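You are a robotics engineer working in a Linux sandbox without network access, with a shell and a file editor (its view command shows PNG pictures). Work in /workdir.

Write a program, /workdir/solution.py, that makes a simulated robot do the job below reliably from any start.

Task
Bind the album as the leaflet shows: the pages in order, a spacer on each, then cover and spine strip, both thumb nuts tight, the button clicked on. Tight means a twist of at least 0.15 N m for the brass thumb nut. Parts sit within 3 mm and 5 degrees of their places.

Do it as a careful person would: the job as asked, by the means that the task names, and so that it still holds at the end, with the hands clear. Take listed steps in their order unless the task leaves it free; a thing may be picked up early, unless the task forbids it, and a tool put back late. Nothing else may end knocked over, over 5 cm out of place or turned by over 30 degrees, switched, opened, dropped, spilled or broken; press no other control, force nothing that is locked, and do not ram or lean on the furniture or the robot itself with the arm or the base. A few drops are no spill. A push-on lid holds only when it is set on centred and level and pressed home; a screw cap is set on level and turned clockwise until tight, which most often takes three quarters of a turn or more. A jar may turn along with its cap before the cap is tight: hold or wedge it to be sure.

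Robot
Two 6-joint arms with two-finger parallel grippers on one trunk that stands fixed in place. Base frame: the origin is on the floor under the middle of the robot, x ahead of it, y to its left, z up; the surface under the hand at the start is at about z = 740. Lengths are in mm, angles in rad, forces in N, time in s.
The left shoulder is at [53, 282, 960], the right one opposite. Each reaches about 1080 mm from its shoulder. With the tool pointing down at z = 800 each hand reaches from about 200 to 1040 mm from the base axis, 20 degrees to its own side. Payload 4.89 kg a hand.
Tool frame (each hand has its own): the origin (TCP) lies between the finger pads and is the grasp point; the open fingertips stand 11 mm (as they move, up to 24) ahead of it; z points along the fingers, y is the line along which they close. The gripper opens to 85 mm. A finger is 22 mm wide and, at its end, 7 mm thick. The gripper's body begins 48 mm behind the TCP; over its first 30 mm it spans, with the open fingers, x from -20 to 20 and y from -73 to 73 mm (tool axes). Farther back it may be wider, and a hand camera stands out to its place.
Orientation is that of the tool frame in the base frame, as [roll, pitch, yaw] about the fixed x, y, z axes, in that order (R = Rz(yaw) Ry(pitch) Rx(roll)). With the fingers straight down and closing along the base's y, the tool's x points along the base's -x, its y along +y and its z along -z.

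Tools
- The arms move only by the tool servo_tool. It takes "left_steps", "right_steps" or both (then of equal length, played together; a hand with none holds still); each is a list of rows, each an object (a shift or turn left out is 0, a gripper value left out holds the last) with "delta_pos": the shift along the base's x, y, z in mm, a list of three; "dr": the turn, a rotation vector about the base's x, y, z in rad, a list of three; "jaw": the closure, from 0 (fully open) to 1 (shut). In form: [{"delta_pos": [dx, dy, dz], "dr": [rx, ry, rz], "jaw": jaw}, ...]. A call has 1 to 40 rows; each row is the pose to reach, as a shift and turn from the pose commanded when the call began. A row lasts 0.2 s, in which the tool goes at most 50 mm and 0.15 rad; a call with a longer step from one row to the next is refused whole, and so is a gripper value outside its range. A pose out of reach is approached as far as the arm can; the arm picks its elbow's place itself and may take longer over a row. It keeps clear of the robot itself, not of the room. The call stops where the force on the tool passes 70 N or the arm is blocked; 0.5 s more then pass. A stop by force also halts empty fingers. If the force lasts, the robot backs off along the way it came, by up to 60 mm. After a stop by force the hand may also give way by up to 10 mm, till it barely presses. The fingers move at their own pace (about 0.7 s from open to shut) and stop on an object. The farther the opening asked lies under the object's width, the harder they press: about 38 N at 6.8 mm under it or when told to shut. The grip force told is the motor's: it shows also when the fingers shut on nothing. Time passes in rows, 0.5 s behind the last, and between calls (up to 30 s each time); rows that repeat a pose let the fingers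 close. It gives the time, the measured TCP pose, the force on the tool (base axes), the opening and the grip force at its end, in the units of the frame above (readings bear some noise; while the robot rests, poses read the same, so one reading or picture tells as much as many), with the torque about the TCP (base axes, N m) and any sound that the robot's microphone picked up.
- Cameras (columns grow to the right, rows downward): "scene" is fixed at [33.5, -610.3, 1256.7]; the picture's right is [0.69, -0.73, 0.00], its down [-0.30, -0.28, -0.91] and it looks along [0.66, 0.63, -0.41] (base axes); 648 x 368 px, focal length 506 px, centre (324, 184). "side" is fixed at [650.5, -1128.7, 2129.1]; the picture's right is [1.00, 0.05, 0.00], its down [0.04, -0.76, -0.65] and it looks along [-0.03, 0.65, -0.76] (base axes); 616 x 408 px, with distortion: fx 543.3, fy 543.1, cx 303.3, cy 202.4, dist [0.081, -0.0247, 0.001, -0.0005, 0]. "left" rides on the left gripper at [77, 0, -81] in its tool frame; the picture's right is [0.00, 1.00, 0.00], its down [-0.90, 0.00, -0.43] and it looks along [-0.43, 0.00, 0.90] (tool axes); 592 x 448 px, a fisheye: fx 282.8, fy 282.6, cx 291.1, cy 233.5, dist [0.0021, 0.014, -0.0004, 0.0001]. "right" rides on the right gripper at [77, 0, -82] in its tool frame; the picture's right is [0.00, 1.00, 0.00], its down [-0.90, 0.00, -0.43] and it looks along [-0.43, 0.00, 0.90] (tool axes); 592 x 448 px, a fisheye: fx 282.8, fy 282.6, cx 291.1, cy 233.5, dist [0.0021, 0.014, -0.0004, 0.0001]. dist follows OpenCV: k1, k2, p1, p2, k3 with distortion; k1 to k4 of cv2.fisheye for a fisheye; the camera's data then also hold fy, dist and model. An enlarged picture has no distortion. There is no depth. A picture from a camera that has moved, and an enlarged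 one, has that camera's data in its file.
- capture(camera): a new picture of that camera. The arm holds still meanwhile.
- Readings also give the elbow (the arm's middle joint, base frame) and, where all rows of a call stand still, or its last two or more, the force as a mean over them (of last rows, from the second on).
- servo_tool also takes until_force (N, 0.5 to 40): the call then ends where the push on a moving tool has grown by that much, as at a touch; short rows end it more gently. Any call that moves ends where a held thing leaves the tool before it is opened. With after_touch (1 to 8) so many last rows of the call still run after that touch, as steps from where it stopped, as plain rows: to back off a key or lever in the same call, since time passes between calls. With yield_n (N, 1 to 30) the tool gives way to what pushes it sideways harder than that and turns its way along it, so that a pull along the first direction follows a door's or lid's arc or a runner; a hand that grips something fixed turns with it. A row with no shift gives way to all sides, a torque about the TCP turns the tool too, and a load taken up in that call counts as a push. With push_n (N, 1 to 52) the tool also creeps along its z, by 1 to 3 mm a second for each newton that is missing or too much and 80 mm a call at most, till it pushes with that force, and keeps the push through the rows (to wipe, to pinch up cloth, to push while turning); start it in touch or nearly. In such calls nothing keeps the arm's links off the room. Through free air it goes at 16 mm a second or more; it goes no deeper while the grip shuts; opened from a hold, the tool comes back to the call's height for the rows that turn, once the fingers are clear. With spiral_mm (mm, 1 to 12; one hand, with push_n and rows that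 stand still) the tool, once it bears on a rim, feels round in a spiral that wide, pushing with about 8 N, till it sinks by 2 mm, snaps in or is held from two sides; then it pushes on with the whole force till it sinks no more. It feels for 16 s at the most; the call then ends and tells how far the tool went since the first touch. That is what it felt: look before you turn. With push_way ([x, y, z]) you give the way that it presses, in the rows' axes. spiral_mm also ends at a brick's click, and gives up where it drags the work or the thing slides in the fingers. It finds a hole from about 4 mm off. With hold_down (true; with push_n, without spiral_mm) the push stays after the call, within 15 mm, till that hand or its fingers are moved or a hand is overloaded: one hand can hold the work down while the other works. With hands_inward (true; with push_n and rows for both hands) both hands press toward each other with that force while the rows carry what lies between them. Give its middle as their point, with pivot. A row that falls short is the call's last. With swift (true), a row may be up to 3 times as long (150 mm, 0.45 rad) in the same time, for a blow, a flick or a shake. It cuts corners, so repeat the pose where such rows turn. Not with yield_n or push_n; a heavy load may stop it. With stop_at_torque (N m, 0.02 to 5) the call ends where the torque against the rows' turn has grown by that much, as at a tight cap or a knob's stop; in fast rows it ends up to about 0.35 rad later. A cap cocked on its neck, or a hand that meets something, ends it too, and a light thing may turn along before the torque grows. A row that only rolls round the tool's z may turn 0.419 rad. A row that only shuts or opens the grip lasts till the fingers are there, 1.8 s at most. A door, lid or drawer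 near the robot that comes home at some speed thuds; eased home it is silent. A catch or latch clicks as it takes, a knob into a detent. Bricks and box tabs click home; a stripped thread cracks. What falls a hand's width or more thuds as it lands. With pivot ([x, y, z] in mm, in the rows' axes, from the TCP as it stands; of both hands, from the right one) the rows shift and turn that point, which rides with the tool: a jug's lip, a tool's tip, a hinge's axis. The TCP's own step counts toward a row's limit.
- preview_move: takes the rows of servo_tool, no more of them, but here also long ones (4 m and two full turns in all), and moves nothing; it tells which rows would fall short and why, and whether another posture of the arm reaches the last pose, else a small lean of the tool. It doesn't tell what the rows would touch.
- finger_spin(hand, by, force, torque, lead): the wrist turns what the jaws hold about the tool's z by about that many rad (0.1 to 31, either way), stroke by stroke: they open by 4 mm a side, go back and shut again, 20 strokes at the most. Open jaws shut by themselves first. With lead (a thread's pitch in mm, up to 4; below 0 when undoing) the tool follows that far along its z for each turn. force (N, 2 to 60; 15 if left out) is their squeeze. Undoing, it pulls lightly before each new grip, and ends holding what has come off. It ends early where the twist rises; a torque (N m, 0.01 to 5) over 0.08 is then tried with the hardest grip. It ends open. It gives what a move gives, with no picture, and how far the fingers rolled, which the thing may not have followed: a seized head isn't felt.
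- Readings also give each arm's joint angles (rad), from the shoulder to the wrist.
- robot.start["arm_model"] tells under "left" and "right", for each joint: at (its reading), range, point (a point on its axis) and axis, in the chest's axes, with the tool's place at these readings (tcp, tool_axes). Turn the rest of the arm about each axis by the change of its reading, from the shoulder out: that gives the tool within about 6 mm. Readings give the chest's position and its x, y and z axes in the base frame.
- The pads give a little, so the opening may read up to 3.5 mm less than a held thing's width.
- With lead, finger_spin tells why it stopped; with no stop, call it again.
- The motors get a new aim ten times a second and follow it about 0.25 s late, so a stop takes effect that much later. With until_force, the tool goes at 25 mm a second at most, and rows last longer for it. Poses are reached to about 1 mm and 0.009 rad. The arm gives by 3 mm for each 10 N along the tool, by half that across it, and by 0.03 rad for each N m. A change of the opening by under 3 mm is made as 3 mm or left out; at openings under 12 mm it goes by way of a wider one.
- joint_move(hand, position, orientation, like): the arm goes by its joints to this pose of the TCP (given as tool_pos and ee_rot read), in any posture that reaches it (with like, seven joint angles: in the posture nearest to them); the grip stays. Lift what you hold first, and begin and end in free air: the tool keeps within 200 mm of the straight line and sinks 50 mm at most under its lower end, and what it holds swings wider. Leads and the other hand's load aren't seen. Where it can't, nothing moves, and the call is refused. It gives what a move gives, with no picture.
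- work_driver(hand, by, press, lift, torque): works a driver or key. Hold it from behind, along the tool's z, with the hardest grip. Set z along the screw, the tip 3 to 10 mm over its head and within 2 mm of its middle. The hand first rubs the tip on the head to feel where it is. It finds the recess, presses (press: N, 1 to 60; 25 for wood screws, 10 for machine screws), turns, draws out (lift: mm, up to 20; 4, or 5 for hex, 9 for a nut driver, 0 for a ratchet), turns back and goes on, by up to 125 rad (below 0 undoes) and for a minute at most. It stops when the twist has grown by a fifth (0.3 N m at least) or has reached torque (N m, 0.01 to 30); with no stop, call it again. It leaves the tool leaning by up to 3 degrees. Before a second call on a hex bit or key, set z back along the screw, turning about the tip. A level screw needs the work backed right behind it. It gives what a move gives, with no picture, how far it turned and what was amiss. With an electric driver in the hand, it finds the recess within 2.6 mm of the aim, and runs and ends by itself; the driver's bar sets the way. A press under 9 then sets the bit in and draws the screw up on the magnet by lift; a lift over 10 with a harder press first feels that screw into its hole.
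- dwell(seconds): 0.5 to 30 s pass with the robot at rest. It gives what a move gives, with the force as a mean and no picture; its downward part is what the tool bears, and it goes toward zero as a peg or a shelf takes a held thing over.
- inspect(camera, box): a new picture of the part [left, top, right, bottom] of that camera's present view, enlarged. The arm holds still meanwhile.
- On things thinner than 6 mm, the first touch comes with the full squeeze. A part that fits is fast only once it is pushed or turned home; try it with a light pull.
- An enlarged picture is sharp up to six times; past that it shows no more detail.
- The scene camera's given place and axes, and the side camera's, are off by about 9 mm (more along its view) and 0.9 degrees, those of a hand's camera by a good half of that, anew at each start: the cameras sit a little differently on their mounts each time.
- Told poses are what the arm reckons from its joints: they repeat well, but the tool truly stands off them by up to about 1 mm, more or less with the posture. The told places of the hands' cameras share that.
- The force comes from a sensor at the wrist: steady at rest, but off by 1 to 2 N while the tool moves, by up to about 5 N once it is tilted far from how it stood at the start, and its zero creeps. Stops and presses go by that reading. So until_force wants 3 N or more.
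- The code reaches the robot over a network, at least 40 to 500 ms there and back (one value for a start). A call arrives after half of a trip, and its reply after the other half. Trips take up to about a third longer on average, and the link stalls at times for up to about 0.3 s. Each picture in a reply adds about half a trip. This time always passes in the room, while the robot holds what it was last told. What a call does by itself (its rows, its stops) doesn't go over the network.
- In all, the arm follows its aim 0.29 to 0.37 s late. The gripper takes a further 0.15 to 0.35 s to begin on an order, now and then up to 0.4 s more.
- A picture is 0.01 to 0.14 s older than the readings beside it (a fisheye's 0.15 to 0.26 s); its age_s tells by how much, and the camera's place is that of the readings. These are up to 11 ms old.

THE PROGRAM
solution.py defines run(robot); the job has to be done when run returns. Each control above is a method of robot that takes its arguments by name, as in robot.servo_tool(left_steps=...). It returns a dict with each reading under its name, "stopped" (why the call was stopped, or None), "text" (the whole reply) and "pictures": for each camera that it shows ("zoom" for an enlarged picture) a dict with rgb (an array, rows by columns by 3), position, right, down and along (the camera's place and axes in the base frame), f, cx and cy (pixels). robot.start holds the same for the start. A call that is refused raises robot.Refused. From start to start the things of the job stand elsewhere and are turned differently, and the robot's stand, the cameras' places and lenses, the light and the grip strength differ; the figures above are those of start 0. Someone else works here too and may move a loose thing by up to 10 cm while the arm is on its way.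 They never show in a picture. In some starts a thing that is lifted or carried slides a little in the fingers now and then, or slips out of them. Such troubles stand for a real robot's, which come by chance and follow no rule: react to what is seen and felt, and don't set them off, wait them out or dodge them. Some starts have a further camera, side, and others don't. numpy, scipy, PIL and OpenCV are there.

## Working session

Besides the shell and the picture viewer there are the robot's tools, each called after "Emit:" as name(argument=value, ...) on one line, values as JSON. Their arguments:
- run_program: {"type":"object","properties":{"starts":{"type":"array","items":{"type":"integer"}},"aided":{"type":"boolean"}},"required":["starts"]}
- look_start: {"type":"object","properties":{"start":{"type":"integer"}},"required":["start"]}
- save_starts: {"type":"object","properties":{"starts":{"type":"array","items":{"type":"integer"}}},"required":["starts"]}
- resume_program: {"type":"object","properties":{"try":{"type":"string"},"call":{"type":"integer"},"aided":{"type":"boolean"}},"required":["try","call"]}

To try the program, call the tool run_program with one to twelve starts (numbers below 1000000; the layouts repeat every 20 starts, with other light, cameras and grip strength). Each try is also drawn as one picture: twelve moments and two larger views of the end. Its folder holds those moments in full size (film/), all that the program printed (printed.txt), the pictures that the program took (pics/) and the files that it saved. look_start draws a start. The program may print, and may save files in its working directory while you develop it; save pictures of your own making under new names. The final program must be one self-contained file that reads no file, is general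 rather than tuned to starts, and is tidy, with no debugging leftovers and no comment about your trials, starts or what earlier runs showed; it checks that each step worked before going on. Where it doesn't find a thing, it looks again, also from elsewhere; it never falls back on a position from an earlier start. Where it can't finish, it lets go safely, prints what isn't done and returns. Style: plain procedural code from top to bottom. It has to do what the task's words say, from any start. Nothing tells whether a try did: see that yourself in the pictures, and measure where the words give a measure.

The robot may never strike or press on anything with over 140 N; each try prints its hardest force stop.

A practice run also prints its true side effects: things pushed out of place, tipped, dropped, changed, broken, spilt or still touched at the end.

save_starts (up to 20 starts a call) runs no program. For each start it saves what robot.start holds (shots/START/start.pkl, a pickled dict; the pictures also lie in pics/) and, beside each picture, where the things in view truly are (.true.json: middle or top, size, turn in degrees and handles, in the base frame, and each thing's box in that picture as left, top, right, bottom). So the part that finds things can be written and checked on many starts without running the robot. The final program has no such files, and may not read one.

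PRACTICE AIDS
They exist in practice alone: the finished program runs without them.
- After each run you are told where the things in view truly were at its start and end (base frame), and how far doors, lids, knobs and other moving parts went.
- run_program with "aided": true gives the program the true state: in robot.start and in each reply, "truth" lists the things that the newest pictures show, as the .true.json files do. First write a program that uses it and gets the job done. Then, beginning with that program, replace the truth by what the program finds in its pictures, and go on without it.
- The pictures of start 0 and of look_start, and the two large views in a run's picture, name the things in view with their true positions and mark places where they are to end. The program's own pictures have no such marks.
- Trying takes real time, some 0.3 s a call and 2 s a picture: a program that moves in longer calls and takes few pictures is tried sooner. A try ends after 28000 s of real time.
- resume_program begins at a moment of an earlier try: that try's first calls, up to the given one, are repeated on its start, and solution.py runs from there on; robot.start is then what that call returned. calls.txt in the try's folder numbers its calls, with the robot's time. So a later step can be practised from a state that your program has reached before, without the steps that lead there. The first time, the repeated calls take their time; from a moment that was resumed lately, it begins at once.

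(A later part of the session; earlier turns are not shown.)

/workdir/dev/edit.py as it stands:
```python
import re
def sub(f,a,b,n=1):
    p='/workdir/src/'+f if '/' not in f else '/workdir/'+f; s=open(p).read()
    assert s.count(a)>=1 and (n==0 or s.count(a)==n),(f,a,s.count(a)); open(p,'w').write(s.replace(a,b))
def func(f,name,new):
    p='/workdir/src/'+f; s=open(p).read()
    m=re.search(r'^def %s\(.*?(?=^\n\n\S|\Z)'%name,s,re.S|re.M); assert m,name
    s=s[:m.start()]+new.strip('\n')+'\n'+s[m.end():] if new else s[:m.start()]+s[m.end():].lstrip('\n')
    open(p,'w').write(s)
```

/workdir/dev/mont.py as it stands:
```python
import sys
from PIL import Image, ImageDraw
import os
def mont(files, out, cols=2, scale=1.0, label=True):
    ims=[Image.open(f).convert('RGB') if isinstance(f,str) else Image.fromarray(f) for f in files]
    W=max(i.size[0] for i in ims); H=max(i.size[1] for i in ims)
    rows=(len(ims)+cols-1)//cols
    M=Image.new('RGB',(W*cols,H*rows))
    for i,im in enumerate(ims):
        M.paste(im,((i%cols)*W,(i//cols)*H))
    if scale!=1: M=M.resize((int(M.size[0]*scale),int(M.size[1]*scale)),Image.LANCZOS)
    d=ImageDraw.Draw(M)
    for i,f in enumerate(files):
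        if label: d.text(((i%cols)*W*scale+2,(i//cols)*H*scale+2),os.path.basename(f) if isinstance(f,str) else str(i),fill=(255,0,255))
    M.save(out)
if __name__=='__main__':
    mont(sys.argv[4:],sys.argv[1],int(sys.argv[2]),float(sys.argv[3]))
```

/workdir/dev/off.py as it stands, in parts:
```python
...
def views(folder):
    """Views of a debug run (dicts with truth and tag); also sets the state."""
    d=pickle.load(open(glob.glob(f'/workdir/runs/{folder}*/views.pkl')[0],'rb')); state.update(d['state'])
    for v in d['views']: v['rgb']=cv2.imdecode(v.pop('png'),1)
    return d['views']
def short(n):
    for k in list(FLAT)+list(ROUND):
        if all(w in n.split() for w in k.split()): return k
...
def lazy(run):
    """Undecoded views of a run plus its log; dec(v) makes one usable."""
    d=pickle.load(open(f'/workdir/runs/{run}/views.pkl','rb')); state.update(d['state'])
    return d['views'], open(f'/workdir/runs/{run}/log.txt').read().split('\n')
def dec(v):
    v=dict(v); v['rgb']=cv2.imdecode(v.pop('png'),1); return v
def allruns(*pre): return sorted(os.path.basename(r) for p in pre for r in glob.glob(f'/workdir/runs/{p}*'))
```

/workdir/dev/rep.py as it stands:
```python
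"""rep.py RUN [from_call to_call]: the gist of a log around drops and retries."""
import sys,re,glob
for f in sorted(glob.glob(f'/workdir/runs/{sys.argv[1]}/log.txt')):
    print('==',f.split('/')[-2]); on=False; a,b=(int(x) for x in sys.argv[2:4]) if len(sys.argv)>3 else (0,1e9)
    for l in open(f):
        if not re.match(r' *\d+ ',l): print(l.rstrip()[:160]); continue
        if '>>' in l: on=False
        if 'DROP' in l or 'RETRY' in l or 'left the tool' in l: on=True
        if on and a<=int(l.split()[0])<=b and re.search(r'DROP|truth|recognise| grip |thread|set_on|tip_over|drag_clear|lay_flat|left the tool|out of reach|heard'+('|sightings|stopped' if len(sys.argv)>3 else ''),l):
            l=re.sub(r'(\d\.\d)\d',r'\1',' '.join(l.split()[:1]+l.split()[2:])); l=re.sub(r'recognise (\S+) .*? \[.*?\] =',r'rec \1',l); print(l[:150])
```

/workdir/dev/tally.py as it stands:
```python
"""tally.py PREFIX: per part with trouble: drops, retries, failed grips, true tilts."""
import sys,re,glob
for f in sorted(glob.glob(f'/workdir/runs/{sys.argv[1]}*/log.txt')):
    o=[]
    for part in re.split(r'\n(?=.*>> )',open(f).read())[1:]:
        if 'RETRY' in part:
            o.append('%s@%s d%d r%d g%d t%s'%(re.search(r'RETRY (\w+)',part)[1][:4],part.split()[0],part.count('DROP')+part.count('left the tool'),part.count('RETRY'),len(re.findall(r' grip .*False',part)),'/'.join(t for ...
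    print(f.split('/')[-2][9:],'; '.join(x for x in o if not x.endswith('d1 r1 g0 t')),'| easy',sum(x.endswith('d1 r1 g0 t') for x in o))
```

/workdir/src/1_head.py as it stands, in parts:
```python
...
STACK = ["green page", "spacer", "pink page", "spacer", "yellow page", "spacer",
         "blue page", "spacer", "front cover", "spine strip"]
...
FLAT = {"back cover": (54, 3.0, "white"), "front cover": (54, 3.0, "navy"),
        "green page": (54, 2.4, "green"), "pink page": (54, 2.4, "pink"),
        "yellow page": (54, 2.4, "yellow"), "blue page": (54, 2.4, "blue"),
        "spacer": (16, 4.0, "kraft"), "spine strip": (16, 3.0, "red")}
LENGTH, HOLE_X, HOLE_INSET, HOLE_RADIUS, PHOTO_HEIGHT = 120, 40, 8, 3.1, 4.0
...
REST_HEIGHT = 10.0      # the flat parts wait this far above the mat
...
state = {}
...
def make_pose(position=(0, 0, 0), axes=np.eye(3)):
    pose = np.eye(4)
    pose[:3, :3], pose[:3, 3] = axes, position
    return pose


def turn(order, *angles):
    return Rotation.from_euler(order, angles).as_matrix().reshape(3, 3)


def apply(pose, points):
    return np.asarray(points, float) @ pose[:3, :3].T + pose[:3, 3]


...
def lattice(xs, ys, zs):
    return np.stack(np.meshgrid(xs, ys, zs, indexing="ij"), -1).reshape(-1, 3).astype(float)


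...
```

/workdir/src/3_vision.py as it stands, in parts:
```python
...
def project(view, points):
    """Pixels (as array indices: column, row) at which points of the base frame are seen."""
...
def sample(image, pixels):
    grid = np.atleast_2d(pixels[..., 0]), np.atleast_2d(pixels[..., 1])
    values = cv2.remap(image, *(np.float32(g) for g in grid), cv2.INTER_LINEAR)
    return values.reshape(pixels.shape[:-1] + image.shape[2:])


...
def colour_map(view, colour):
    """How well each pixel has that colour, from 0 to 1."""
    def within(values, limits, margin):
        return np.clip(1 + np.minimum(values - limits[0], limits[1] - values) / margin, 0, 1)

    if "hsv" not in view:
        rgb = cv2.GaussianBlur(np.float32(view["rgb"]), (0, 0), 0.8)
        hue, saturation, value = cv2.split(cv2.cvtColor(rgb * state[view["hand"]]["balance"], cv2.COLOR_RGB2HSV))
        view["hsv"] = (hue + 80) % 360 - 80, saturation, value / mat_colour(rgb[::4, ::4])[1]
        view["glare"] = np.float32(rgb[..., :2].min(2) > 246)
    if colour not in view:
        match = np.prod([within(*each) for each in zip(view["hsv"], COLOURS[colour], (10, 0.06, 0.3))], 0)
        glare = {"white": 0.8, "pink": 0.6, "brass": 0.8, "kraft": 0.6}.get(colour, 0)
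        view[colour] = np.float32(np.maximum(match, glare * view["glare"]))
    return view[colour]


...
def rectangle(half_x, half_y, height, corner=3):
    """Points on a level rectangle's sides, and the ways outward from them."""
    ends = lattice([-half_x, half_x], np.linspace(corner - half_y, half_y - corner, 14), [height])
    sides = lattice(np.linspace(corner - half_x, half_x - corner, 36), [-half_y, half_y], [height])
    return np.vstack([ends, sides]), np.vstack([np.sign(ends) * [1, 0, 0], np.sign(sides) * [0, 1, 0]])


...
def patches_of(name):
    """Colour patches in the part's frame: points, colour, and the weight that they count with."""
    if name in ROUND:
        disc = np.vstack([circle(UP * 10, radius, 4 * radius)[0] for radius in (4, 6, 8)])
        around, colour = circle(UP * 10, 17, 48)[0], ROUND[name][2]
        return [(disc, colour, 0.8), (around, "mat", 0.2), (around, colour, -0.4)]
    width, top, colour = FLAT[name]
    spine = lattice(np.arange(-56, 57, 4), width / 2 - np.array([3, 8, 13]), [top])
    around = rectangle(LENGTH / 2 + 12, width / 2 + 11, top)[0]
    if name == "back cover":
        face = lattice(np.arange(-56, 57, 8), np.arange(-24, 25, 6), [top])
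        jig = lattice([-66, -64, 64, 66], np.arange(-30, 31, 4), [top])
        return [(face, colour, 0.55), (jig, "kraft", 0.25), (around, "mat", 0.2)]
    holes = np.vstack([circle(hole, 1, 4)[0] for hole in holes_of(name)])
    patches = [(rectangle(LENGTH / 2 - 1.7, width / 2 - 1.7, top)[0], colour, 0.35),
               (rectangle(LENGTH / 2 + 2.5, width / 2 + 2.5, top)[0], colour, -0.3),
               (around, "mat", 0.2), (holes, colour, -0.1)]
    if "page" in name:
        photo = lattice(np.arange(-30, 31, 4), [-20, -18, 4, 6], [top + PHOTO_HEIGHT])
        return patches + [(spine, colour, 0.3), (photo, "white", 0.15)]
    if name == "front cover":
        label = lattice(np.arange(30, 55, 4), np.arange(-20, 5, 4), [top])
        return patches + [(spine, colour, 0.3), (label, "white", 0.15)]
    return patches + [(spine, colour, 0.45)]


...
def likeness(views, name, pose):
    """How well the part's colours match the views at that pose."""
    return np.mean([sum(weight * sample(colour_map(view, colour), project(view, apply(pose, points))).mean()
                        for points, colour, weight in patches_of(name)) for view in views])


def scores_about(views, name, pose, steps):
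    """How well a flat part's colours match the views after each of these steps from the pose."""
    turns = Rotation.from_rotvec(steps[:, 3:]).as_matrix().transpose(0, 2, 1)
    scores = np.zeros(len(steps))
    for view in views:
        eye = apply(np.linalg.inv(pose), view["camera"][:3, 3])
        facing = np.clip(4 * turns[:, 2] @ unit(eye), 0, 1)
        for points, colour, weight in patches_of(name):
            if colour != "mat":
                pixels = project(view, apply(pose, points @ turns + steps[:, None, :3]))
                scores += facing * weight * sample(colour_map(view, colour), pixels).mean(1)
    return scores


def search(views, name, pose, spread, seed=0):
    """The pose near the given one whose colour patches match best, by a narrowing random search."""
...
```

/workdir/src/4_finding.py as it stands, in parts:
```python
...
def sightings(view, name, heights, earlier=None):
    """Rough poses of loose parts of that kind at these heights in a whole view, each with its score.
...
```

```bash
cd /workdir; python3 dev/tally.py 016; python3 dev/rep.py 016_start25 | cut -c1-150 | head -70
```

```text
23 gree@50 d2 r6 g2 t12/12/55; blue@336 d1 r3 g0 t; fron@434 d2 r3 g1 t20/17; spin@533 d0 r2 g1 t; butt@644 d2 r2 g0 t | easy 2
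24 pink@115 d1 r8 g3 t; nut@529 d2 r2 g0 t | easy 4
25 yell@172 d1 r9 g4 t | easy 1
33 spac@73 d1 r1 g0 t6; yell@209 d7 r7 g4 t27/18/17/17/17 | easy 4
36 gree@50 d1 r9 g6 t18/18/18/18/18 | easy 0
37 pink@98 d1 r2 g0 t67; fron@294 d1 r2 g0 t13; spin@382 d1 r5 g2 t; nut@467 d2 r5 g0 t180/180/90 | easy 0
38 gree@50 d1 r1 g0 t3; spac@90 d1 r1 g0 t6; nut@353 d2 r4 g0 t180/90; nut@481 d2 r4 g0 t180/90/90 | easy 2
39 spac@73 d1 r1 g0 t6; pink@117 d1 r2 g0 t56; spac@254 d1 r5 g3 t180/180/180/180/180; nut@447 d2 r4 g0 t90/180/90; nut@573 d2 r4 g0 t180/180/90; butt@703 d2 r2 g0 t | easy 2
== 016_start25
89 ## DROP spacer 0.0 [ 683. -327.2 839.7]
90 thread right 1 = False
98 rec (v36) (<[ 682.7 -327.1 759.1] [-0.7 -0.1 -1.1]>,1.0)
98 truth spacer [683.0, -327.0] 759.0 yaw -91.0 tilt 0
104 grip right spacer <[ 682.7 -327.1 759.1] [ 0. 0. -1.1]> <[ 682.7 -327.1 778.4] [180. 0. 178.9]> 16.0 27.0 9.0 = True
118 thread right 1 = True
192 rec (v65) (<[ 683.1 -266.3 759.7 ] [ 1.8 0.4 -177.2]>,0.6)
194 recognise_leaning (v65,v66) yellow page = (<[ 684.7 -304.1 761.2] [0.7 0.4 2.9]>,0.7)
196 recognise_leaning (v65,v66,v67) yellow page = (<[ 684.8 -303.9 759.6] [3.7 0.1 2.8]>,0.5)
196 truth yellow page [711.0, 145.0] 759.0 yaw -90.0 tilt 0
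202 grip right yellow page <[ 684.8 -303.9 759.6] [3.7 0.1 2.8]> <[ 688.9 -303.8 773.2] [ 180. -0.1 -177.2]> 54.0 65.0 7.4 = False
209 rec (v71) (<[ 684.6 -311.6 762.1] [-13.3 -1.4 1.6]>,0.3)
211 recognise_leaning (v71,v72) yellow page = (<[ 683.9 -280.3 773.1 ] [ -55. -0.5 -178.2]>,0.8)
213 recognise_leaning (v71,v72,v73) yellow page = (<[ 683.9 -280.2 772.5] [ -55.2 -0.1 -178.3]>,0.7)
213 truth yellow page [711.0, 145.0] 759.0 yaw -90.0 tilt 0
215 drag_clear right yellow page = None
222 rec (v76) (<[ 711.2 -252.2 760.8] [-0.2 -0.1 -0.1]>,0.7)
224 recognise_leaning (v76,v77) yellow page = (<[ 711.5 -214.9 767.7] [-16.6 -0.1 179.9]>,0.5)
226 recognise_leaning (v76,v77,v78) yellow page = (<[ 711.5 -214.3 762.7] [ -5.2 0.1 179.9]>,0.5)
226 truth yellow page [711.0, 145.0] 759.0 yaw -90.0 tilt 0
232 grip right yellow page <[ 711.5 -214.3 762.7] [ -5.2 0.1 179.9]> <[ 711.5 -214.4 779.0] [180. 0.1 179.9]> 53.9 64.9 4.0 = False
239 rec (v82) (<[ 708.8 -246.8 768.8] [-2.1 5.5 -1. ]>,0.7)
241 recognise_leaning (v82,v83) yellow page = (<[ 710.8 -233.7 744.6 ] [65.3 1.6 0.1]>,0.6)
243 recognise_leaning (v82,v83,v84) yellow page = (<[ 711.5 -209.7 762.4 ] [ -4.3 0.2 179.6]>,0.6)
243 truth yellow page [711.0, 145.0] 759.0 yaw -90.0 tilt 0
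249 grip right yellow page <[ 711.5 -209.7 762.4 ] [ -4.3 0.2 179.6]> <[ 699.5 -209.7 779.0] [180. 0.2 179.6]> 54.0 65.0 4.0 = False
275 rec (v97) (<[ 697.7 -277.9 735.8] [ -29.4 3.9 -177.5]>,0.4)
277 recognise_leaning (v97,v98) yellow page = (<[ 683.7 -280.0 772.2] [ -54.7 -0. -178.3]>,0.8)
277 truth yellow page [711.0, 145.0] 759.0 yaw -90.0 tilt 0
279 drag_clear right yellow page = None
286 rec (v101) (None,0)
288 recognise_leaning (v101,v102) yellow page = (<[ 683.8 -280.2 773.4] [ -55. -0.6 -178.3]>,0.8)
288 truth yellow page [711.0, 145.0] 759.0 yaw -90.0 tilt 0
297 grip right yellow page <[ 683.8 -280.2 773.4] [ -55. -0.6 -178.3]> <[ 683.9 -269.0 813.9] [-155.9 -0.6 -178.3]> 6.4 38.4 4 = True
299 ## DROP yellow page 0.0 [ 684.2 -268.9 883.4]
300 lay_flat right yellow page <[ 0.0 6.1 41.1] [101.2 -0.1 -0.1]> = None
307 rec (v107) (<[ 688.9 -276.7 733.2] [ -27. 1. -178.1]>,0.4)
309 recognise_leaning (v107,v108) yellow page = (<[ 683.9 -279.9 772. ] [ -54.9 -0. -178.3]>,0.8)
309 truth yellow page [711.0, 145.0] 759.0 yaw -90.0 tilt 0
318 grip right yellow page <[ 683.9 -279.9 772. ] [ -54.9 -0. -178.3]> <[ 683.5 -268.7 812.5] [-155.9 -0. -178.3]> 6.4 38.6 4 = True
326 lay_flat right yellow page <[-0.0 6.4 41.0] [101.1 -0.3 0.1]> = None
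333 rec (v113) (<[ 684.7 -311.4 760.6] [-12.4 -1.7 1.5]>,0.4)
335 recognise_leaning (v113,v114) yellow page = (<[ 683.8 -280.2 772.4] [ -55. -0.2 -178.3]>,0.8)
335 truth yellow page [711.0, 145.0] 759.0 yaw -90.0 tilt 0
344 grip right yellow page <[ 683.8 -280.2 772.4] [ -55. -0.2 -178.3]> <[ 683.6 -268.9 813.0] [-155.9 -0.2 -178.3]> 6.4 38.5 4 = True
352 lay_flat right yellow page <[ 0.4 6.3 41.6 ] [100.8 0.1 -0.1]> = None
359 rec (v119) (<[ 684.4 -311.5 761.0] [-10.4 -2.9 1.4]>,0.3)
361 recognise_leaning (v119,v120) yellow page = (<[ 683.8 -279.9 771.8 ] [ -54.7 0.1 -178.3]>,0.8)
361 truth yellow page [711.0, 145.0] 759.0 yaw -90.0 tilt 0
370 grip right yellow page <[ 683.8 -279.9 771.8 ] [ -54.7 0.1 -178.3]> <[ 683.4 -268.8 812.4] [-155.9 0.1 -178.3]> 6.4 39.1 4 = True
378 lay_flat right yellow page <[ 0.6 6.1 41.6] [101.6 -0.1 -0.3]> = None
```

```bash
cd /workdir; python3 dev/rep.py 016_start36 | cut -c1-150 | head -60
```

```text
== 016_start36
64 ## DROP green page 0.8 [668.2 59.4 835. ]
65 thread left 0 = False
73 rec (v28) (<[669.6 73.2 756.2] [-16.8 -0.6 3.5]>,0.9)
75 recognise_leaning (v28,v29) green page = (<[669.5 73.1 757.5] [-17.9 0. 3.5]>,0.9)
75 truth green page [669.0, 73.0] 749.0 yaw -87.0 tilt 18
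78 drag_clear left green page = None
85 rec (v32) (<[669.4 73.1 757.2] [-17.9 0.1 3.6]>,0.9)
87 recognise_leaning (v32,v33) green page = (<[669.5 73.1 757.3] [-18.3 0. 3.6]>,0.9)
87 truth green page [669.0, 73.0] 749.0 yaw -87.0 tilt 18
94 grip left green page <[669.5 73.1 757.3] [-18.3 0. 3.6]> <[649.5 72.3 764.4] [ 180. -0. -176.4]> 52.0 63.0 7.4 = False
101 rec (v38) (<[669.5 73.0 756.2] [-15.4 -0.1 3.6]>,0.9)
103 recognise_leaning (v38,v39) green page = (<[669.5 73.3 757.2] [-18.2 0. 3.7]>,0.9)
103 truth green page [669.0, 73.0] 749.0 yaw -87.0 tilt 18
110 grip left green page <[669.5 73.3 757.2] [-18.2 0. 3.7]> <[669.5 73.6 767.8 ] [-180. -0. -176.3]> 52.0 63.0 4.0 = False
117 rec (v44) (<[669.4 73.4 756.8] [-17.9 -0.5 3.6]>,1.0)
119 recognise_leaning (v44,v45) green page = (<[669.5 73.3 757.3] [-18. -0. 3.7]>,0.9)
119 truth green page [669.0, 73.0] 749.0 yaw -87.0 tilt 18
122 drag_clear left green page = None
129 rec (v48) (<[669.4 73.2 756.3] [-16.5 -0.5 3.7]>,0.9)
131 recognise_leaning (v48,v49) green page = (<[669.7 73.5 756.7] [-18.4 -0.1 3.8]>,0.8)
131 truth green page [669.0, 74.0] 749.0 yaw -86.0 tilt 18
138 grip left green page <[669.7 73.5 756.7] [-18.4 -0.1 3.8]> <[709.6 76.5 767.3] [-180. 0.1 -176.2]> 52.0 63.0 4.0 = False
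145 rec (v54) (<[669.2 73.5 756.2] [-17.1 -0.5 3.7]>,0.9)
147 recognise_leaning (v54,v55) green page = (<[669.4 73.5 756.9] [-18.1 0.1 3.8]>,0.9)
147 truth green page [669.0, 74.0] 749.0 yaw -86.0 tilt 18
154 grip left green page <[669.4 73.5 756.9] [-18.1 0.1 3.8]> <[637.5 71.7 767.6 ] [ 180. -0.1 -176.2]> 52.0 63.0 4.0 = False
161 rec (v60) (<[669.3 73.5 757.0] [-17.7 -0.2 3.8]>,1.0)
163 recognise_leaning (v60,v61) green page = (<[669.4 73.5 757.0] [-18. -0.1 3.8]>,0.9)
163 truth green page [669.0, 74.0] 749.0 yaw -86.0 tilt 18
166 drag_clear left green page = None
173 rec (v64) (<[669.2 73.8 757.2] [-17.5 -0. 4.1]>,1.0)
175 recognise_leaning (v64,v65) green page = (<[669.4 73.9 757.1] [-17.7 -0. 4.1]>,0.9)
175 truth green page [669.0, 74.0] 749.0 yaw -86.0 tilt 18
182 grip left green page <[669.4 73.9 757.1] [-17.7 -0. 4.1]> <[725.0 81.7 767.9] [ 180. 0. -175.9]> 52.1 63.1 4.0 = False
189 rec (v70) (<[669.3 73.8 755.8] [-16.3 -0.6 4. ]>,0.9)
191 recognise_leaning (v70,v71) green page = (<[669.3 73.8 757.0] [-17.8 0.1 4.1]>,0.9)
191 truth green page [669.0, 74.0] 749.0 yaw -86.0 tilt 18
198 grip left green page <[669.3 73.8 757.0] [-17.8 0.1 4.1]> <[669.3 74.2 767.7] [-180. -0.1 -175.9]> 52.1 63.1 4.0 = False
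```

```bash
cd /workdir; grep -n "sightings\|measure_flat yellow\|recognise" runs/016_start25/log.txt | grep -i yellow | head -14 | cut -c1-200; cat > /tmp/a.py <<'E'
exec(open('/workdir/dev/off.py').read())
V,L=lazy('016_start25')
ims=[dec(V[i])['rgb'] for i in (62,63,65,66)]
ims=[cv2.resize(i,(592,int(592*i.shape[0]/i.shape[1]))) for i in ims]
H=max(i.shape[0] for i in ims); ims=[np.pad(i,((0,H-i.shape[0]),(0,0),(0,0))) for i in ims]
cv2.imwrite('/tmp/m.png',np.vstack([np.hstack(ims[:2]),np.hstack(ims[2:])])[...,::-1])
print([V[i]['hand'] for i in (62,63,65,66)], state['left']['balance'], state['right']['balance'])
E
python3 /tmp/a.py
```

```text
4:   5    3.6  sightings v2 yellow page 0.65@685,-353,759 0.63@685,-399,759 0.62@685,-313,759 0.60@685,-267,759 0.56@713,-221,759
29:  29   43.0  sightings v12 yellow page 0.69@720,144,759 0.43@670,412,759 0.41@718,180,759 0.40@546,444,759 0.39@832,488,759
127: 175  255.0  sightings v59 yellow page 0.57@715,145,759 0.55@549,-40,759 0.41@659,413,759 0.41@539,421,759 0.40@549,-2,759
128: 177  257.1  sightings v60 yellow page 0.62@683,-299,759 0.57@683,-261,759 0.57@711,-213,759 0.53@559,-17,759 0.37@591,-49,759
130: 179  259.7  recognise (v61) yellow page [ 683.8 -299. 759.4] = (<[ 682.69 -299.3 762.84] [-1. 0.7 -0.1]>,0.86)
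134: 188  274.4  sightings v63 yellow page 0.60@685,-302,759 0.59@711,-214,759 0.57@685,-302,749 0.56@715,-210,749 0.55@711,-252,759
148: 192  281.4  recognise (v65) yellow page [ 685.5 -302.9 759.4] = (<[ 683.13 -266.36 759.7 ] [ 1.8 0.4 -177.2]>,0.69)
152: 194  290.6  recognise_leaning (v65,v66) yellow page = (<[ 684.74 -304.19 761.27] [0.7 0.4 2.9]>,0.71)
156: 196  298.4  recognise_leaning (v65,v66,v67) yellow page = (<[ 684.89 -303.92 759.68] [3.7 0.1 2.8]>,0.55)
160: 205  318.2  sightings v69 yellow page 0.59@711,-213,759 0.55@715,-211,749 0.50@705,-217,774 0.50@711,-253,759 0.50@715,-249,749
169: 209  325.4  recognise (v71) yellow page [ 685.3 -311.6 749.4] = (<[ 684.6 -311.69 762.14] [-13.3 -1.4 1.6]>,0.39)
173: 211  333.4  recognise_leaning (v71,v72) yellow page = (<[ 683.95 -280.37 773.1 ] [ -55. -0.5 -178.2]>,0.80)
177: 213  341.2  recognise_leaning (v71,v72,v73) yellow page = (<[ 683.99 -280.25 772.59] [ -55.2 -0.1 -178.3]>,0.79)
181: 218  356.2  sightings v74 yellow page 0.60@713,-213,759 0.56@715,-211,749 0.50@713,-251,759 0.49@709,-215,774 0.48@715,-251,749
['right', 'right', 'right', 'right'] [0.86 1.   1.16] [0.87 1.   1.15]
```

View /tmp/m.png

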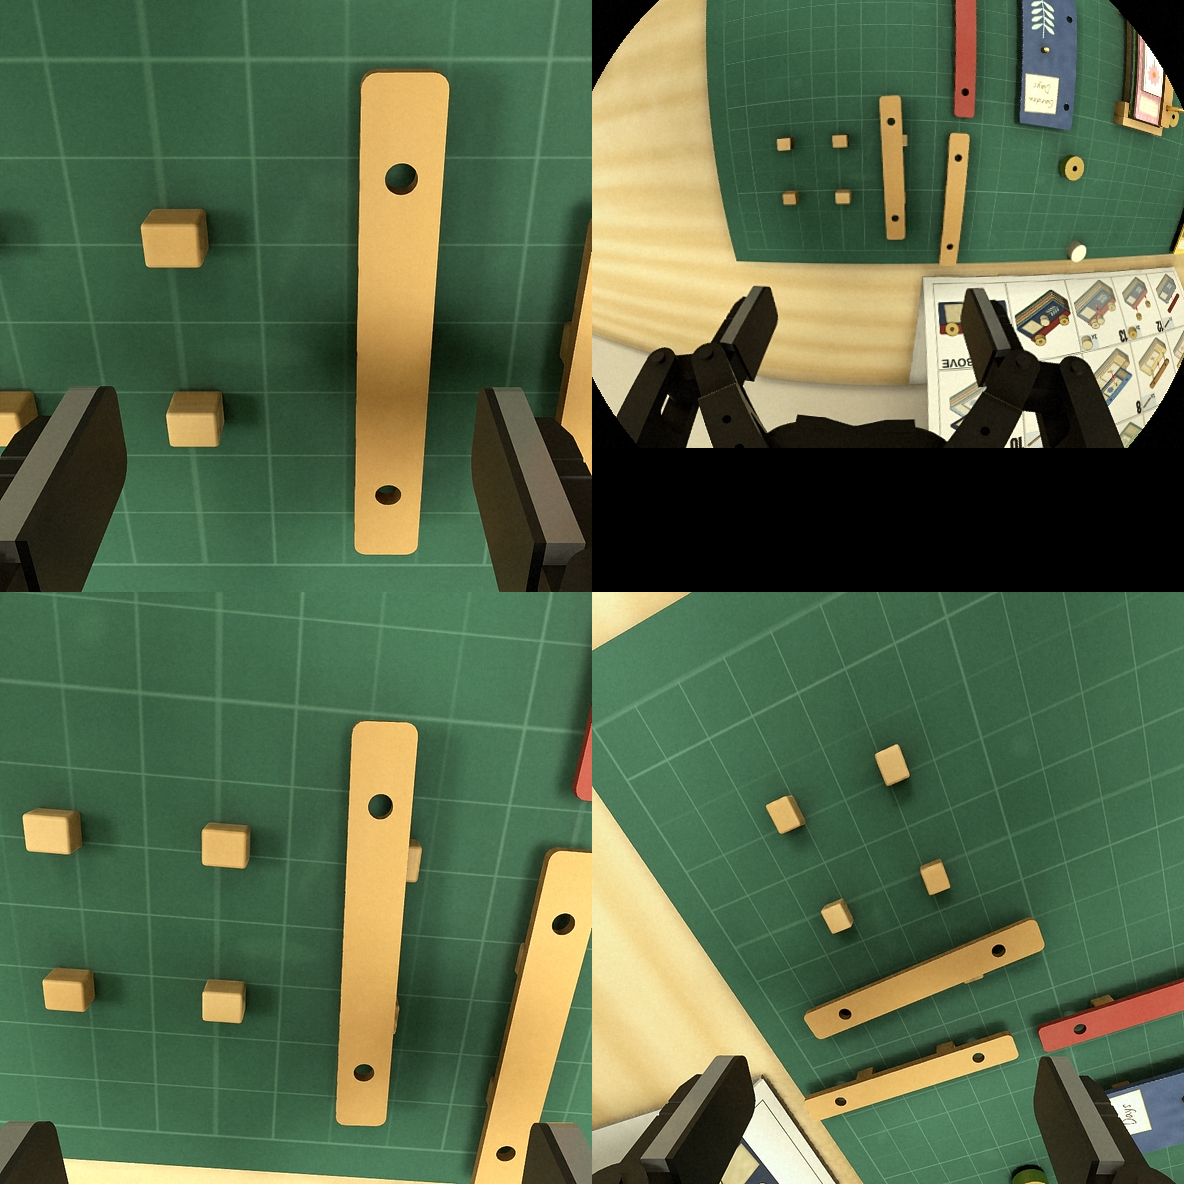

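```bash
cd /workdir; cat > /tmp/a.py <<'E'
exec(open('/workdir/dev/off.py').read())
import re
from multiprocessing import Pool
def parse(s):
    m=re.search(r'<\[(.*?)\] \[(.*?)\]>',s); p=np.array(m[1].split(),float); a=np.radians(np.array(m[2].split(),float)); return make_pose(p,turn('xyz',*a))
def one(run):
    V,L=lazy(run); out=[]
    for i,l in enumerate(L):
        m=re.search(r'recognise \(v(\d+)\) (.*?) \[.*?\] = \((<.*>),([\d.]+)\)',l)
        if m and m[2] in FLAT and float(m[4])>0.55:
            v=dec(V[int(m[1])]); name=m[2]; P=parse(m[3])
            T=[t for t in v['truth'] if short(t['name'])==name]
            good=any(np.linalg.norm(np.array(t['centre'][:2])-P[:2,3])<5 for t in T)
            w,t,c=FLAT[name]
            face=lattice(np.arange(-56,57,8),np.linspace(2.5-w/2,w/2-2.5,7),[t])
            px=project(v,apply(P,face))
            mat=sample(colour_map(v,'mat'),px).mean()
            sp=project(v,apply(P,lattice(np.arange(-56, 57, 4), w / 2 - np.array([3, 8, 13]), [t])))
            hsv=[np.median(sample(np.float32(x),sp)) for x in v['hsv']]
            out.append((run,name,good,mat,likeness([v],name,P),*hsv))
    return out
if __name__=='__main__':
    R=[r for r in allruns('01') if os.path.exists(f'/workdir/runs/{r}/views.pkl') and int(r[:3])>=14]
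    O=sum(Pool(6).map(one,R),[])
    for n in FLAT:
        for g in (True,False):
            A=np.array([o[3:] for o in O if o[1]==n and o[2]==g])
            if len(A): print(n,g,len(A),'mat',np.percentile(A[:,0],[0,50,100]),'like',np.percentile(A[:,1],[0,5,50,100]),'hue',np.percentile(A[:,2],[0,50,100]),'sat',np.percentile(A[:,3],[0,100]),'val',np.percentile(A[:,4],[0,100]))
E
nproc; python3 /tmp/a.py
```

```text
2
front cover True 48 mat [0.   0.   0.01] like [0.91 0.92 0.95 0.97] hue [219.11 221.37 223.28] sat [0.34 0.46] val [0.88 1.27]
front cover False 58 mat [0.   0.   0.03] like [0.9  0.92 0.95 0.96] hue [214.89 220.02 221.52] sat [0.33 0.48] val [1.03 1.33]
green page True 41 mat [0.   0.   0.01] like [0.69 0.71 0.95 0.99] hue [ 89.42  93.62 103.48] sat [0.34 0.44] val [1.47 2.12]
green page False 8 mat [0.03 0.11 0.18] like [0.61 0.63 0.68 0.7 ] hue [90.66 90.79 90.85] sat [0.43 0.44] val [1.95 1.98]
pink page True 85 mat [0.   0.   0.05] like [0.78 0.92 0.98 0.99] hue [-18.14  -7.15  -3.96] sat [0.18 0.35] val [1.73 3.6 ]
pink page False 55 mat [0.   0.   0.05] like [0.57 0.59 0.97 0.99] hue [-20.18  -6.16  -2.85] sat [0.15 0.34] val [1.8  2.67]
yellow page True 17 mat [0. 0. 0.] like [0.79 0.89 0.93 0.98] hue [44.79 46.14 49.76] sat [0.62 0.72] val [2.34 2.74]
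yellow page False 5 mat [0.   0.63 0.68] like [0.53 0.53 0.55 0.65] hue [44.2  47.39 47.52] sat [0.41 0.63] val [1.74 2.56]
blue page True 14 mat [0. 0. 0.] like [0.91 0.92 0.98 0.99] hue [209.13 210.86 212.13] sat [0.42 0.48] val [1.85 2.35]
blue page False 5 mat [0.   0.   0.01] like [0.97 0.98 0.98 0.99] hue [209.41 210.06 210.47] sat [0.48 0.5 ] val [2.   2.47]
spacer True 65 mat [0.   0.03 0.04] like [0.67 0.72 0.99 0.99] hue [32.28 33.39 47.08] sat [0.42 0.61] val [1.67 2.42]
spine strip True 14 mat [0.   0.05 0.06] like [0.92 0.92 0.99 0.99] hue [4.74 5.27 6.3 ] sat [0.6  0.69] val [1.37 1.61]
```

```bash
cd /workdir; rm -rf /tmp/src_016; cp -r src /tmp/src_016; cat > /tmp/e.py <<'E'
exec(open('/workdir/dev/edit.py').read())
sub('3_vision.py','''    around = rectangle(LENGTH / 2 + 12, width / 2 + 11, top)[0]
    if name == "back cover":
        face = lattice(np.arange(-56, 57, 8), np.arange(-24, 25, 6), [top])
''','''    face = lattice(np.arange(-56, 57, 7), np.linspace(3 - width / 2, width / 2 - 3, width // 8), [top])
    around = rectangle(LENGTH / 2 + 12, width / 2 + 11, top)[0]
    if name == "back cover":
''')
sub('3_vision.py','''(around, "mat", 0.2), (holes, colour, -0.1)]''','''(around, "mat", 0.2), (face, "mat", -0.7), (holes, colour, -0.1)]''')
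sub('3_vision.py','''            if colour != "mat":''','''            if colour != "mat" or weight < 0:''')
E
python3 /tmp/e.py; cat > /tmp/b.py <<'E'
exec(open('/workdir/dev/off.py').read())
import re
from multiprocessing import Pool
def one(run):
    V,L=lazy(run); out=[]; state['bound nuts']=[]
    for i,l in enumerate(L):
        if '>> stack_part' in l:
            S=[re.search(r'sightings v(\d+) (\D+?) ?(\d|$)',x) for x in L[i+1:i+4] if 'sightings' in x][:2]
            if len(S)<2: continue
            name=STACK[int(l.split()[-1])]; good,bad=[0],[0]
            vs=[dec(V[int(m[1])]) for m in S]
            T=[t for v in vs for t in v['truth'] if short(t['name'])==name and t['foot_top_z'][0]<760.5]
            for v in vs:
                for s,P in sightings(v,name,[REST_HEIGHT]):
                    (good if any(np.linalg.norm(np.array(t['centre'][:2])-P[:2,3])<15 for t in T) else bad).append(s)
            if T: out.append((run,name,max(good),max(bad)))
    return out
if __name__=='__main__':
    R=[r for r in allruns('01') if os.path.exists(f'/workdir/runs/{r}/views.pkl') and int(r[:3])>=10]
    O=sum(Pool(2).map(one,R),[])
    for n in FLAT:
        A=[o for o in O if o[1]==n]
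        if A: print(n,len(A),[(o[0][:3]+o[0][9:],round(float(o[2]),2),round(float(o[3]),2)) for o in sorted(A,key=lambda o:o[2]-o[3])[:4]])
E
timeout 550 python3 /tmp/b.py
```

```text
front cover 17 [('01639', 0.8, 0.0), ('01432', 0.81, 0.0), ('01427', 0.82, 0.0), ('01424', 0.82, 0.0)]
green page 28 [('01425', 0.91, 0.46), ('01625', 0.91, 0.45), ('01638', 0.89, 0.42), ('01623', 0.91, 0.43)]
pink page 25 [('01425', 0.57, 0.37), ('01433', 0.82, 0.49), ('01533', 0.88, 0.45), ('01638', 0.86, 0.36)]
yellow page 21 [('01625', 0.57, 0.55), ('01425', 0.67, 0.56), ('01432', 0.76, 0.49), ('01434', 0.75, 0.44)]
blue page 19 [('01639', 0.98, 0.68), ('01427', 0.97, 0.67), ('01539', 0.99, 0.68), ('01425', 0.99, 0.65)]
spacer 84 [('01637', 0.81, 0.69), ('01433', 0.79, 0.67), ('01633', 0.79, 0.66), ('01425', 0.56, 0.42)]
spine strip 17 [('01425', 0.82, 0.0), ('01434', 0.88, 0.0), ('01638', 0.9, 0.0), ('01426', 0.9, 0.0)]
```

```bash
cd /workdir; cat > /tmp/a.py <<'E'
exec(open('/workdir/dev/off.py').read())
V,L=lazy('016_start25')
v=dec(V[59]); im=v['rgb']
g=lambda c: np.repeat(np.uint8(colour_map(v,c)*255)[...,None],3,2)
cv2.imwrite('/tmp/m.png',np.hstack([cv2.resize(x[20:260,60:400],None,fx=1.5,fy=1.5) for x in (im,g('yellow'))])[...,::-1])
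for p in ([711,163,761],[711,120,761],[660,145,761]):
    px=project(v,np.array([p],float)); print(sample(im,px),[sample(np.float32(x),px) for x in v['hsv']])
E
python3 /tmp/a.py
```

```text
[[253 223  92]] [array([62.94], dtype=float32), array([0.51], dtype=float32), array([2.21], dtype=float32)]
[[253 230 162]] [array([81.93], dtype=float32), array([0.18], dtype=float32), array([2.24], dtype=float32)]
[[254 208 129]] [array([51.59], dtype=float32), array([0.32], dtype=float32), array([2.15], dtype=float32)]
```

View /tmp/m.png

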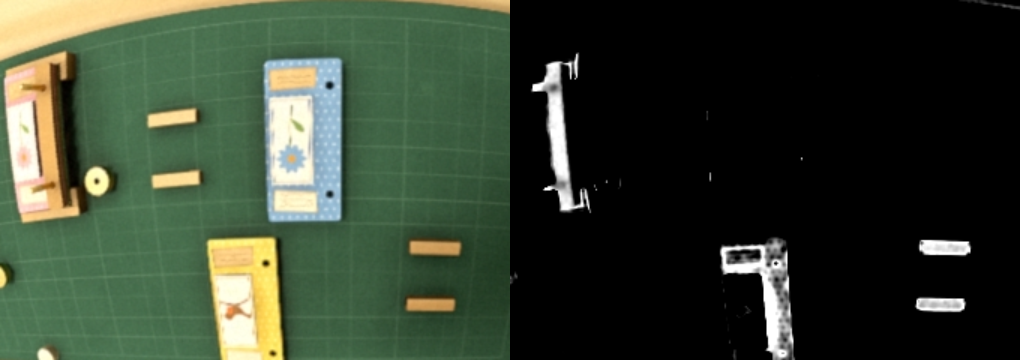

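```bash
cd /workdir; cat > /tmp/e.py <<'E'
exec(open('/workdir/dev/edit.py').read())
sub('3_vision.py','''        hue, saturation, value = cv2.split(cv2.cvtColor(rgb * state[view["hand"]]["balance"], cv2.COLOR_RGB2HSV))
''','''        # An overexposed channel is truly brighter than it reads, so the white balance doesn't dim it.
        balanced = rgb * state[view["hand"]]["balance"]
        balanced += np.maximum(rgb - balanced, 0) * np.clip((rgb - 240) / 13, 0, 1)
        hue, saturation, value = cv2.split(cv2.cvtColor(balanced, cv2.COLOR_RGB2HSV))
''')
E
python3 /tmp/e.py; timeout 550 python3 /tmp/b.py
```

```text
front cover 17 [('01639', 0.8, 0.0), ('01432', 0.81, 0.0), ('01427', 0.82, 0.0), ('01424', 0.82, 0.0)]
green page 28 [('01638', 0.89, 0.42), ('01425', 0.91, 0.44), ('01625', 0.91, 0.44), ('01623', 0.91, 0.43)]
pink page 25 [('01425', 0.57, 0.36), ('01433', 0.82, 0.49), ('01533', 0.88, 0.45), ('01638', 0.86, 0.36)]
yellow page 21 [('01425', 0.7, 0.56), ('01625', 0.69, 0.46), ('01432', 0.76, 0.49), ('01434', 0.75, 0.44)]
blue page 19 [('01639', 0.98, 0.68), ('01427', 0.97, 0.67), ('01539', 0.99, 0.68), ('01425', 0.99, 0.65)]
spacer 84 [('01637', 0.81, 0.69), ('01433', 0.79, 0.67), ('01633', 0.79, 0.66), ('01425', 0.56, 0.42)]
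spine strip 17 [('01425', 0.82, 0.0), ('01434', 0.88, 0.0), ('01638', 0.9, 0.0), ('01426', 0.9, 0.0)]
```

```bash
cd /workdir; awk '$1>=75 && $1<=111' runs/016_start36/log.txt | grep -v "measure_\|sightings\|recognise" | cut -c1-230; cat > /tmp/a.py <<'E'
exec(open('/workdir/dev/off.py').read())
def sheet(ims,w=500,n=3):
    ims=[cv2.resize(i,(w,int(w*i.shape[0]/i.shape[1])),interpolation=cv2.INTER_AREA) if i.shape[0]<=i.shape[1] else cv2.resize(i,(int(w*i.shape[1]/i.shape[0]),w),interpolation=cv2.INTER_AREA) for i in ims]
    ims=[np.pad(i,((0,w-i.shape[0]),(0,w-i.shape[1]),(0,0))) for i in ims]; ims+=[ims[0]*0]*(-len(ims)%n if len(ims)>n else 0)
    cv2.imwrite('/tmp/m.png',np.vstack([np.hstack(ims[i:i+n]) for i in range(0,len(ims),n)])[...,::-1])
ims=[]
for a in sys.argv[1:]:
    r,ns=a.split(':'); V,L=lazy(r.replace('_','_start')); ims+=[dec(V[int(i)])['rgb'] for i in ns.split(',')]
sheet(ims,400)
E
cp /tmp/a.py dev/see.py; python3 dev/see.py 016_36:32,33,35
```

```text
  75  129.7      truth green page [669.0, 73.0] 749.0 yaw -87.0 tilt 18
  77  135.9     * servo_tool left {'until_force': 4} [670.0, 73.6, 789.2] F [-0.7, -0.3, 2.0] w 0.0 28.1 ['stopped in row 18']
  78  140.1     * servo_tool left {'push_n': 3} [669.8, 89.8, 784.2] F [-0.2, -1.1, 0.9] w 0.0 27.7 []
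  78  142.6  drag_clear left green page = None
  79  144.2  !! RETRY green page [669.8  89.8 784.2]
  87  155.0      truth green page [669.0, 73.0] 749.0 yaw -87.0 tilt 18
  89  160.5  free_place v34 = [663.4 340.8 748.9]
  94  169.0     * servo_tool left {'until_force': 4} [650.0, 72.6, 781.9] F [0.2, -0.6, 0.8] w 63.2 0.8 ['stopped in row 9 ']
  94  171.9  grip left green page <[669.56 73.18 757.32] [-18.3 0. 3.6]> <[649.58 72.3 764.49] [ 180. -0. -176.4]> 52.03 63.03 7.40 = False
  95  173.5  !! RETRY green page [650.   72.6 781.9]
 103  184.5      truth green page [669.0, 73.0] 749.0 yaw -87.0 tilt 18
 105  190.2  free_place v40 = [663.3 340.8 748.9]
 110  198.6     * servo_tool left {'until_force': 4} [669.6, 73.9, 782.0] F [-0.5, -0.4, 1.0] w 63.2 0.2 ['stopped in row 10']
 110  201.6  grip left green page <[669.55 73.31 757.22] [-18.2 0. 3.7]> <[669.53 73.69 767.8 ] [-180. -0. -176.3]> 52.04 63.04 4.00 = False
 111  203.2  !! RETRY green page [669.6  73.9 782. ]
```

View /tmp/m.png

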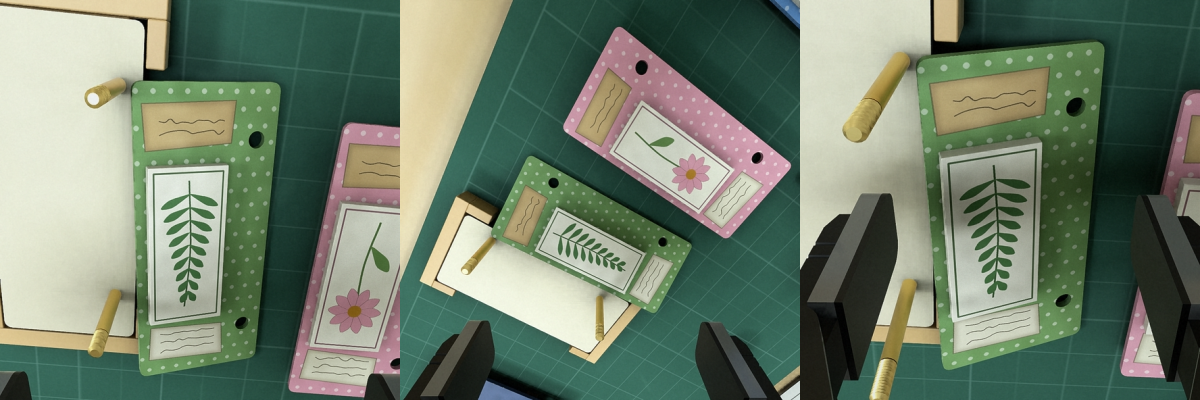

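```bash
cd /workdir; s(){ python3 dev/rep.py 016_start$1 $2 $3 | grep -v "sightings" | sed -e 's/servo_tool //; s/recognise_leaning/lean/' | cut -c1-140; }; s 24 115 250 | head -64
```

```text
== 016_start24
132 ## DROP pink page 0.4 [666. 36.7 835. ]
133 thread left 2 = False
141 rec (v48) (<[666.0 37.3 748.9 ] [-0.5 0.2 -0.6]>,1.0)
141 truth pink page [667.0, 38.0] 749.0 yaw -91.0 tilt 0
143 * left {'until_force': 4} [666.1, 37.0, 779.0] F [-0.2, 0.4, -0.1] w 0.0 29.5 ['stopped in row 20']
144 drag_clear left pink page = None
151 rec (v51) (<[667.0 47.3 748.9] [-0.3 0.2 -0.5]>,0.9)
151 truth pink page [668.0, 48.0] 749.0 yaw -90.0 tilt 0
158 * left {'until_force': 4} [719.6, 47.1, 775.2] F [-0.1, 0.8, -0.2] w 65.3 0.3 ['stopped in row 8 ']
158 grip left pink page <[667.0 47.3 748.9] [ 0. 0. -0.5]> <[719.0 46.9 767.6] [180. 0. 179.5]> 54.0 65.0 4.0 = False
165 rec (v56) (<[666.8 47.6 748.9] [-0.3 0.3 -0.5]>,0.9)
165 truth pink page [668.0, 48.0] 749.0 yaw -90.0 tilt 0
167 * left {'until_force': 4} [667.0, 47.4, 779.1] F [-0.4, 0.5, 0.0] w 0.0 31.4 ['stopped in row 20']
168 drag_clear left pink page = None
175 rec (v59) (<[667.2 47.7 748.8] [-0.4 0.3 -0.3]>,1.0)
175 truth pink page [668.0, 48.0] 749.0 yaw -90.0 tilt 0
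179 * left {'until_force': 4} [667.2, 47.7, 776.3] F [-0.1, -0.4, -0.4] w 65.3 0.1 ['stopped in row 7 ']
179 grip left pink page <[667.2 47.7 748.8] [ 0. 0. -0.3]> <[667.2 47.7 767.5] [-180. 0. 179.7]> 54.0 65.0 4.0 = False
186 rec (v63) (<[667.0 47.6 748.8] [-0.2 0.3 -0.3]>,0.9)
186 truth pink page [668.0, 48.0] 749.0 yaw -90.0 tilt 0
193 * left {'until_force': 4} [718.7, 47.4, 775.2] F [-0.3, 0.6, 0.3] w 65.3 0.3 ['stopped in row 9 ']
193 grip left pink page <[667.0 47.6 748.8] [ 0. 0. -0.3]> <[719.0 47.3 767.5] [-180. 0. 179.7]> 54.0 65.0 4.0 = False
200 rec (v68) (<[667.1 47.4 748.8] [-0.3 0.1 -0.3]>,0.9)
200 truth pink page [668.0, 48.0] 749.0 yaw -90.0 tilt 0
202 * left {'until_force': 4} [667.7, 47.6, 778.8] F [-0.3, -0.1, -0.7] w 0.0 29.2 ['stopped in row 20']
203 drag_clear left pink page = None
210 rec (v71) (<[667.0 47.6 748.7] [ 0. 0.1 -0.1]>,0.9)
210 truth pink page [668.0, 48.0] 749.0 yaw -90.0 tilt 0
219 grip left pink page <[667.0 47.6 748.7] [ 0. 0. -0.1]> <[635.0 47.7 767.4] [180. 0. 179.9]> 54.0 65.0 4.0 = True
225 * left {'until_force': 4} [663.4, 290.4, 785.1] F [0.1, 0.0, -0.3] w 42.9 0.0 ['stopped in row 7 ']
227 lay_flat left pink page <[-31.8 0.6 20.6] [ 179.9 0. -179.9]> = None
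234 rec (v76) (<[667.7 256.7 757.2] [ -0.2 -8. -90. ]>,0.9)
236 lean (v76,v77) pink page = (<[667.7 256.6 757.2] [ -0.6 -8.1 -90.1]>,0.9)
236 truth pink page [668.0, 258.0] 749.0 yaw 180.0 tilt 8
242 grip left pink page <[667.7 256.6 757.2] [ -0.6 -8.1 -90.1]> <[667.7 258.8 772.1] [180. 8.1 89.9]> 54.0 65.0 7.4 = True
250 thread left 2 = True
```

```bash
cd /workdir; s(){ python3 dev/rep.py 016_start$1 $2 $3 | grep -v "sightings" | sed -e 's/servo_tool //; s/recognise_leaning/lean/' | cut -c1-140; }; s 33 209 370 | grep -v " rec " | head -60
```

```text
== 016_start33
226 ## DROP yellow page 0.7 [647.8 19.1 835. ]
227 thread left 4 = False
237 lean (v77,v78) yellow page = (<[649.4 20.1 760.7 ] [-27.1 -0.1 -1. ]>,0.9)
237 truth yellow page [650.0, 22.0] 749.0 yaw -91.0 tilt 27
246 * left {'until_force': 12} [689.4, 18.9, 777.6] F [0.1, -0.3, 1.9] w 38.4 1.5 ['stopped in row 2 (left hand): the held thing left the t
247 grip left yellow page <[649.4 20.1 760.7 ] [-27.1 -0.1 -1. ]> <[689.4 20.0 768. ] [-180. 0.1 179. ]> 49.1 60.1 4.0 = False
256 lean (v83,v84) yellow page = (<[649.8 24.1 756.9] [-18.4 -0. 1.3]>,0.9)
256 truth yellow page [651.0, 25.0] 749.0 yaw -89.0 tilt 18
263 * left {'until_force': 4} [702.0, 25.5, 766.8] F [0.2, 0.3, 1.1] w 63.2 0.1 ['stopped in row 12']
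265 * left {} [702.4, 25.5, 773.3] F [-0.4, 0.4, 5.4] w 46.0 6.3 ['stopped in row 4 (left hand): the held thing left the tool; the commande
266 * left {'until_force': 12} [702.3, 25.2, 778.6] F [-0.1, 0.1, 0.4] w 40.7 0.0 ['stopped in row 2 (left hand): the held thing left the t
267 grip left yellow page <[649.8 24.1 756.9] [-18.4 -0. 1.3]> <[701.8 25.6 764.0] [-180. 0. -178.7]> 52.0 63.0 7.4 = False
276 lean (v89,v90) yellow page = (<[650.3 28.2 756.4] [-17.1 0.1 4.4]>,0.9)
276 truth yellow page [651.0, 29.0] 749.0 yaw -86.0 tilt 17
278 * left {'until_force': 4} [650.5, 29.2, 787.5] F [0.1, 0.7, 1.5] w 0.0 27.6 ['stopped in row 18']
279 drag_clear left yellow page = None
288 lean (v93,v94) yellow page = (<[650.1 28.4 756.6] [-16.2 0.4 4.3]>,0.8)
288 truth yellow page [651.0, 30.0] 749.0 yaw -86.0 tilt 17
296 * left {} [686.3, 32.8, 770.6] F [-0.4, -0.3, 2.7] w 44.3 0.6 ['stopped in row 4 (left hand): the held thing left the tool; the command
297 grip left yellow page <[650.1 28.4 756.6] [-16.2 0.4 4.3]> <[686.1 31.4 767.8] [ 180. -0.4 -175.7]> 52.5 63.5 4.0 = False
306 lean (v99,v100) yellow page = (<[651.2 28.5 756.0] [-17.4 -0.2 6.1]>,0.9)
306 truth yellow page [652.0, 30.0] 749.0 yaw -84.0 tilt 17
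314 * left {} [707.4, 34.0, 772.5] F [-1.0, -1.6, 5.9] w 46.4 6.3 ['stopped in row 4 (left hand): the held thing left the tool; the command
315 * left {'until_force': 12} [707.3, 35.4, 777.7] F [-0.1, 0.3, 0.3] w 44.1 0.2 ['stopped in row 2 (left hand): the held thing left the t
316 grip left yellow page <[651.2 28.5 756.0] [-17.4 -0.2 6.1]> <[706.9 34.7 767.1] [-180. 0.2 -173.9]> 52.2 63.2 4.0 = False
323 truth yellow page [653.0, 33.0] 749.0 yaw -80.0 tilt 0
325 * left {'until_force': 4} [652.3, 32.5, 778.9] F [-0.7, 0.1, 1.5] w 0.0 28.4 ['stopped in row 20']
326 drag_clear left yellow page = None
333 truth yellow page [652.0, 47.0] 749.0 yaw -80.0 tilt 0
339 grip left yellow page <[651.5 46.6 748.4] [0. 0. 9.9]> <[675.1 50.7 767.1] [-180. 0. -170.1]> 54.0 65.0 4.0 = True
347 thread left 4 = True
366 ## DROP spacer 1.0 [603.8 -11. 839.6]
367 thread right 5 = False
```

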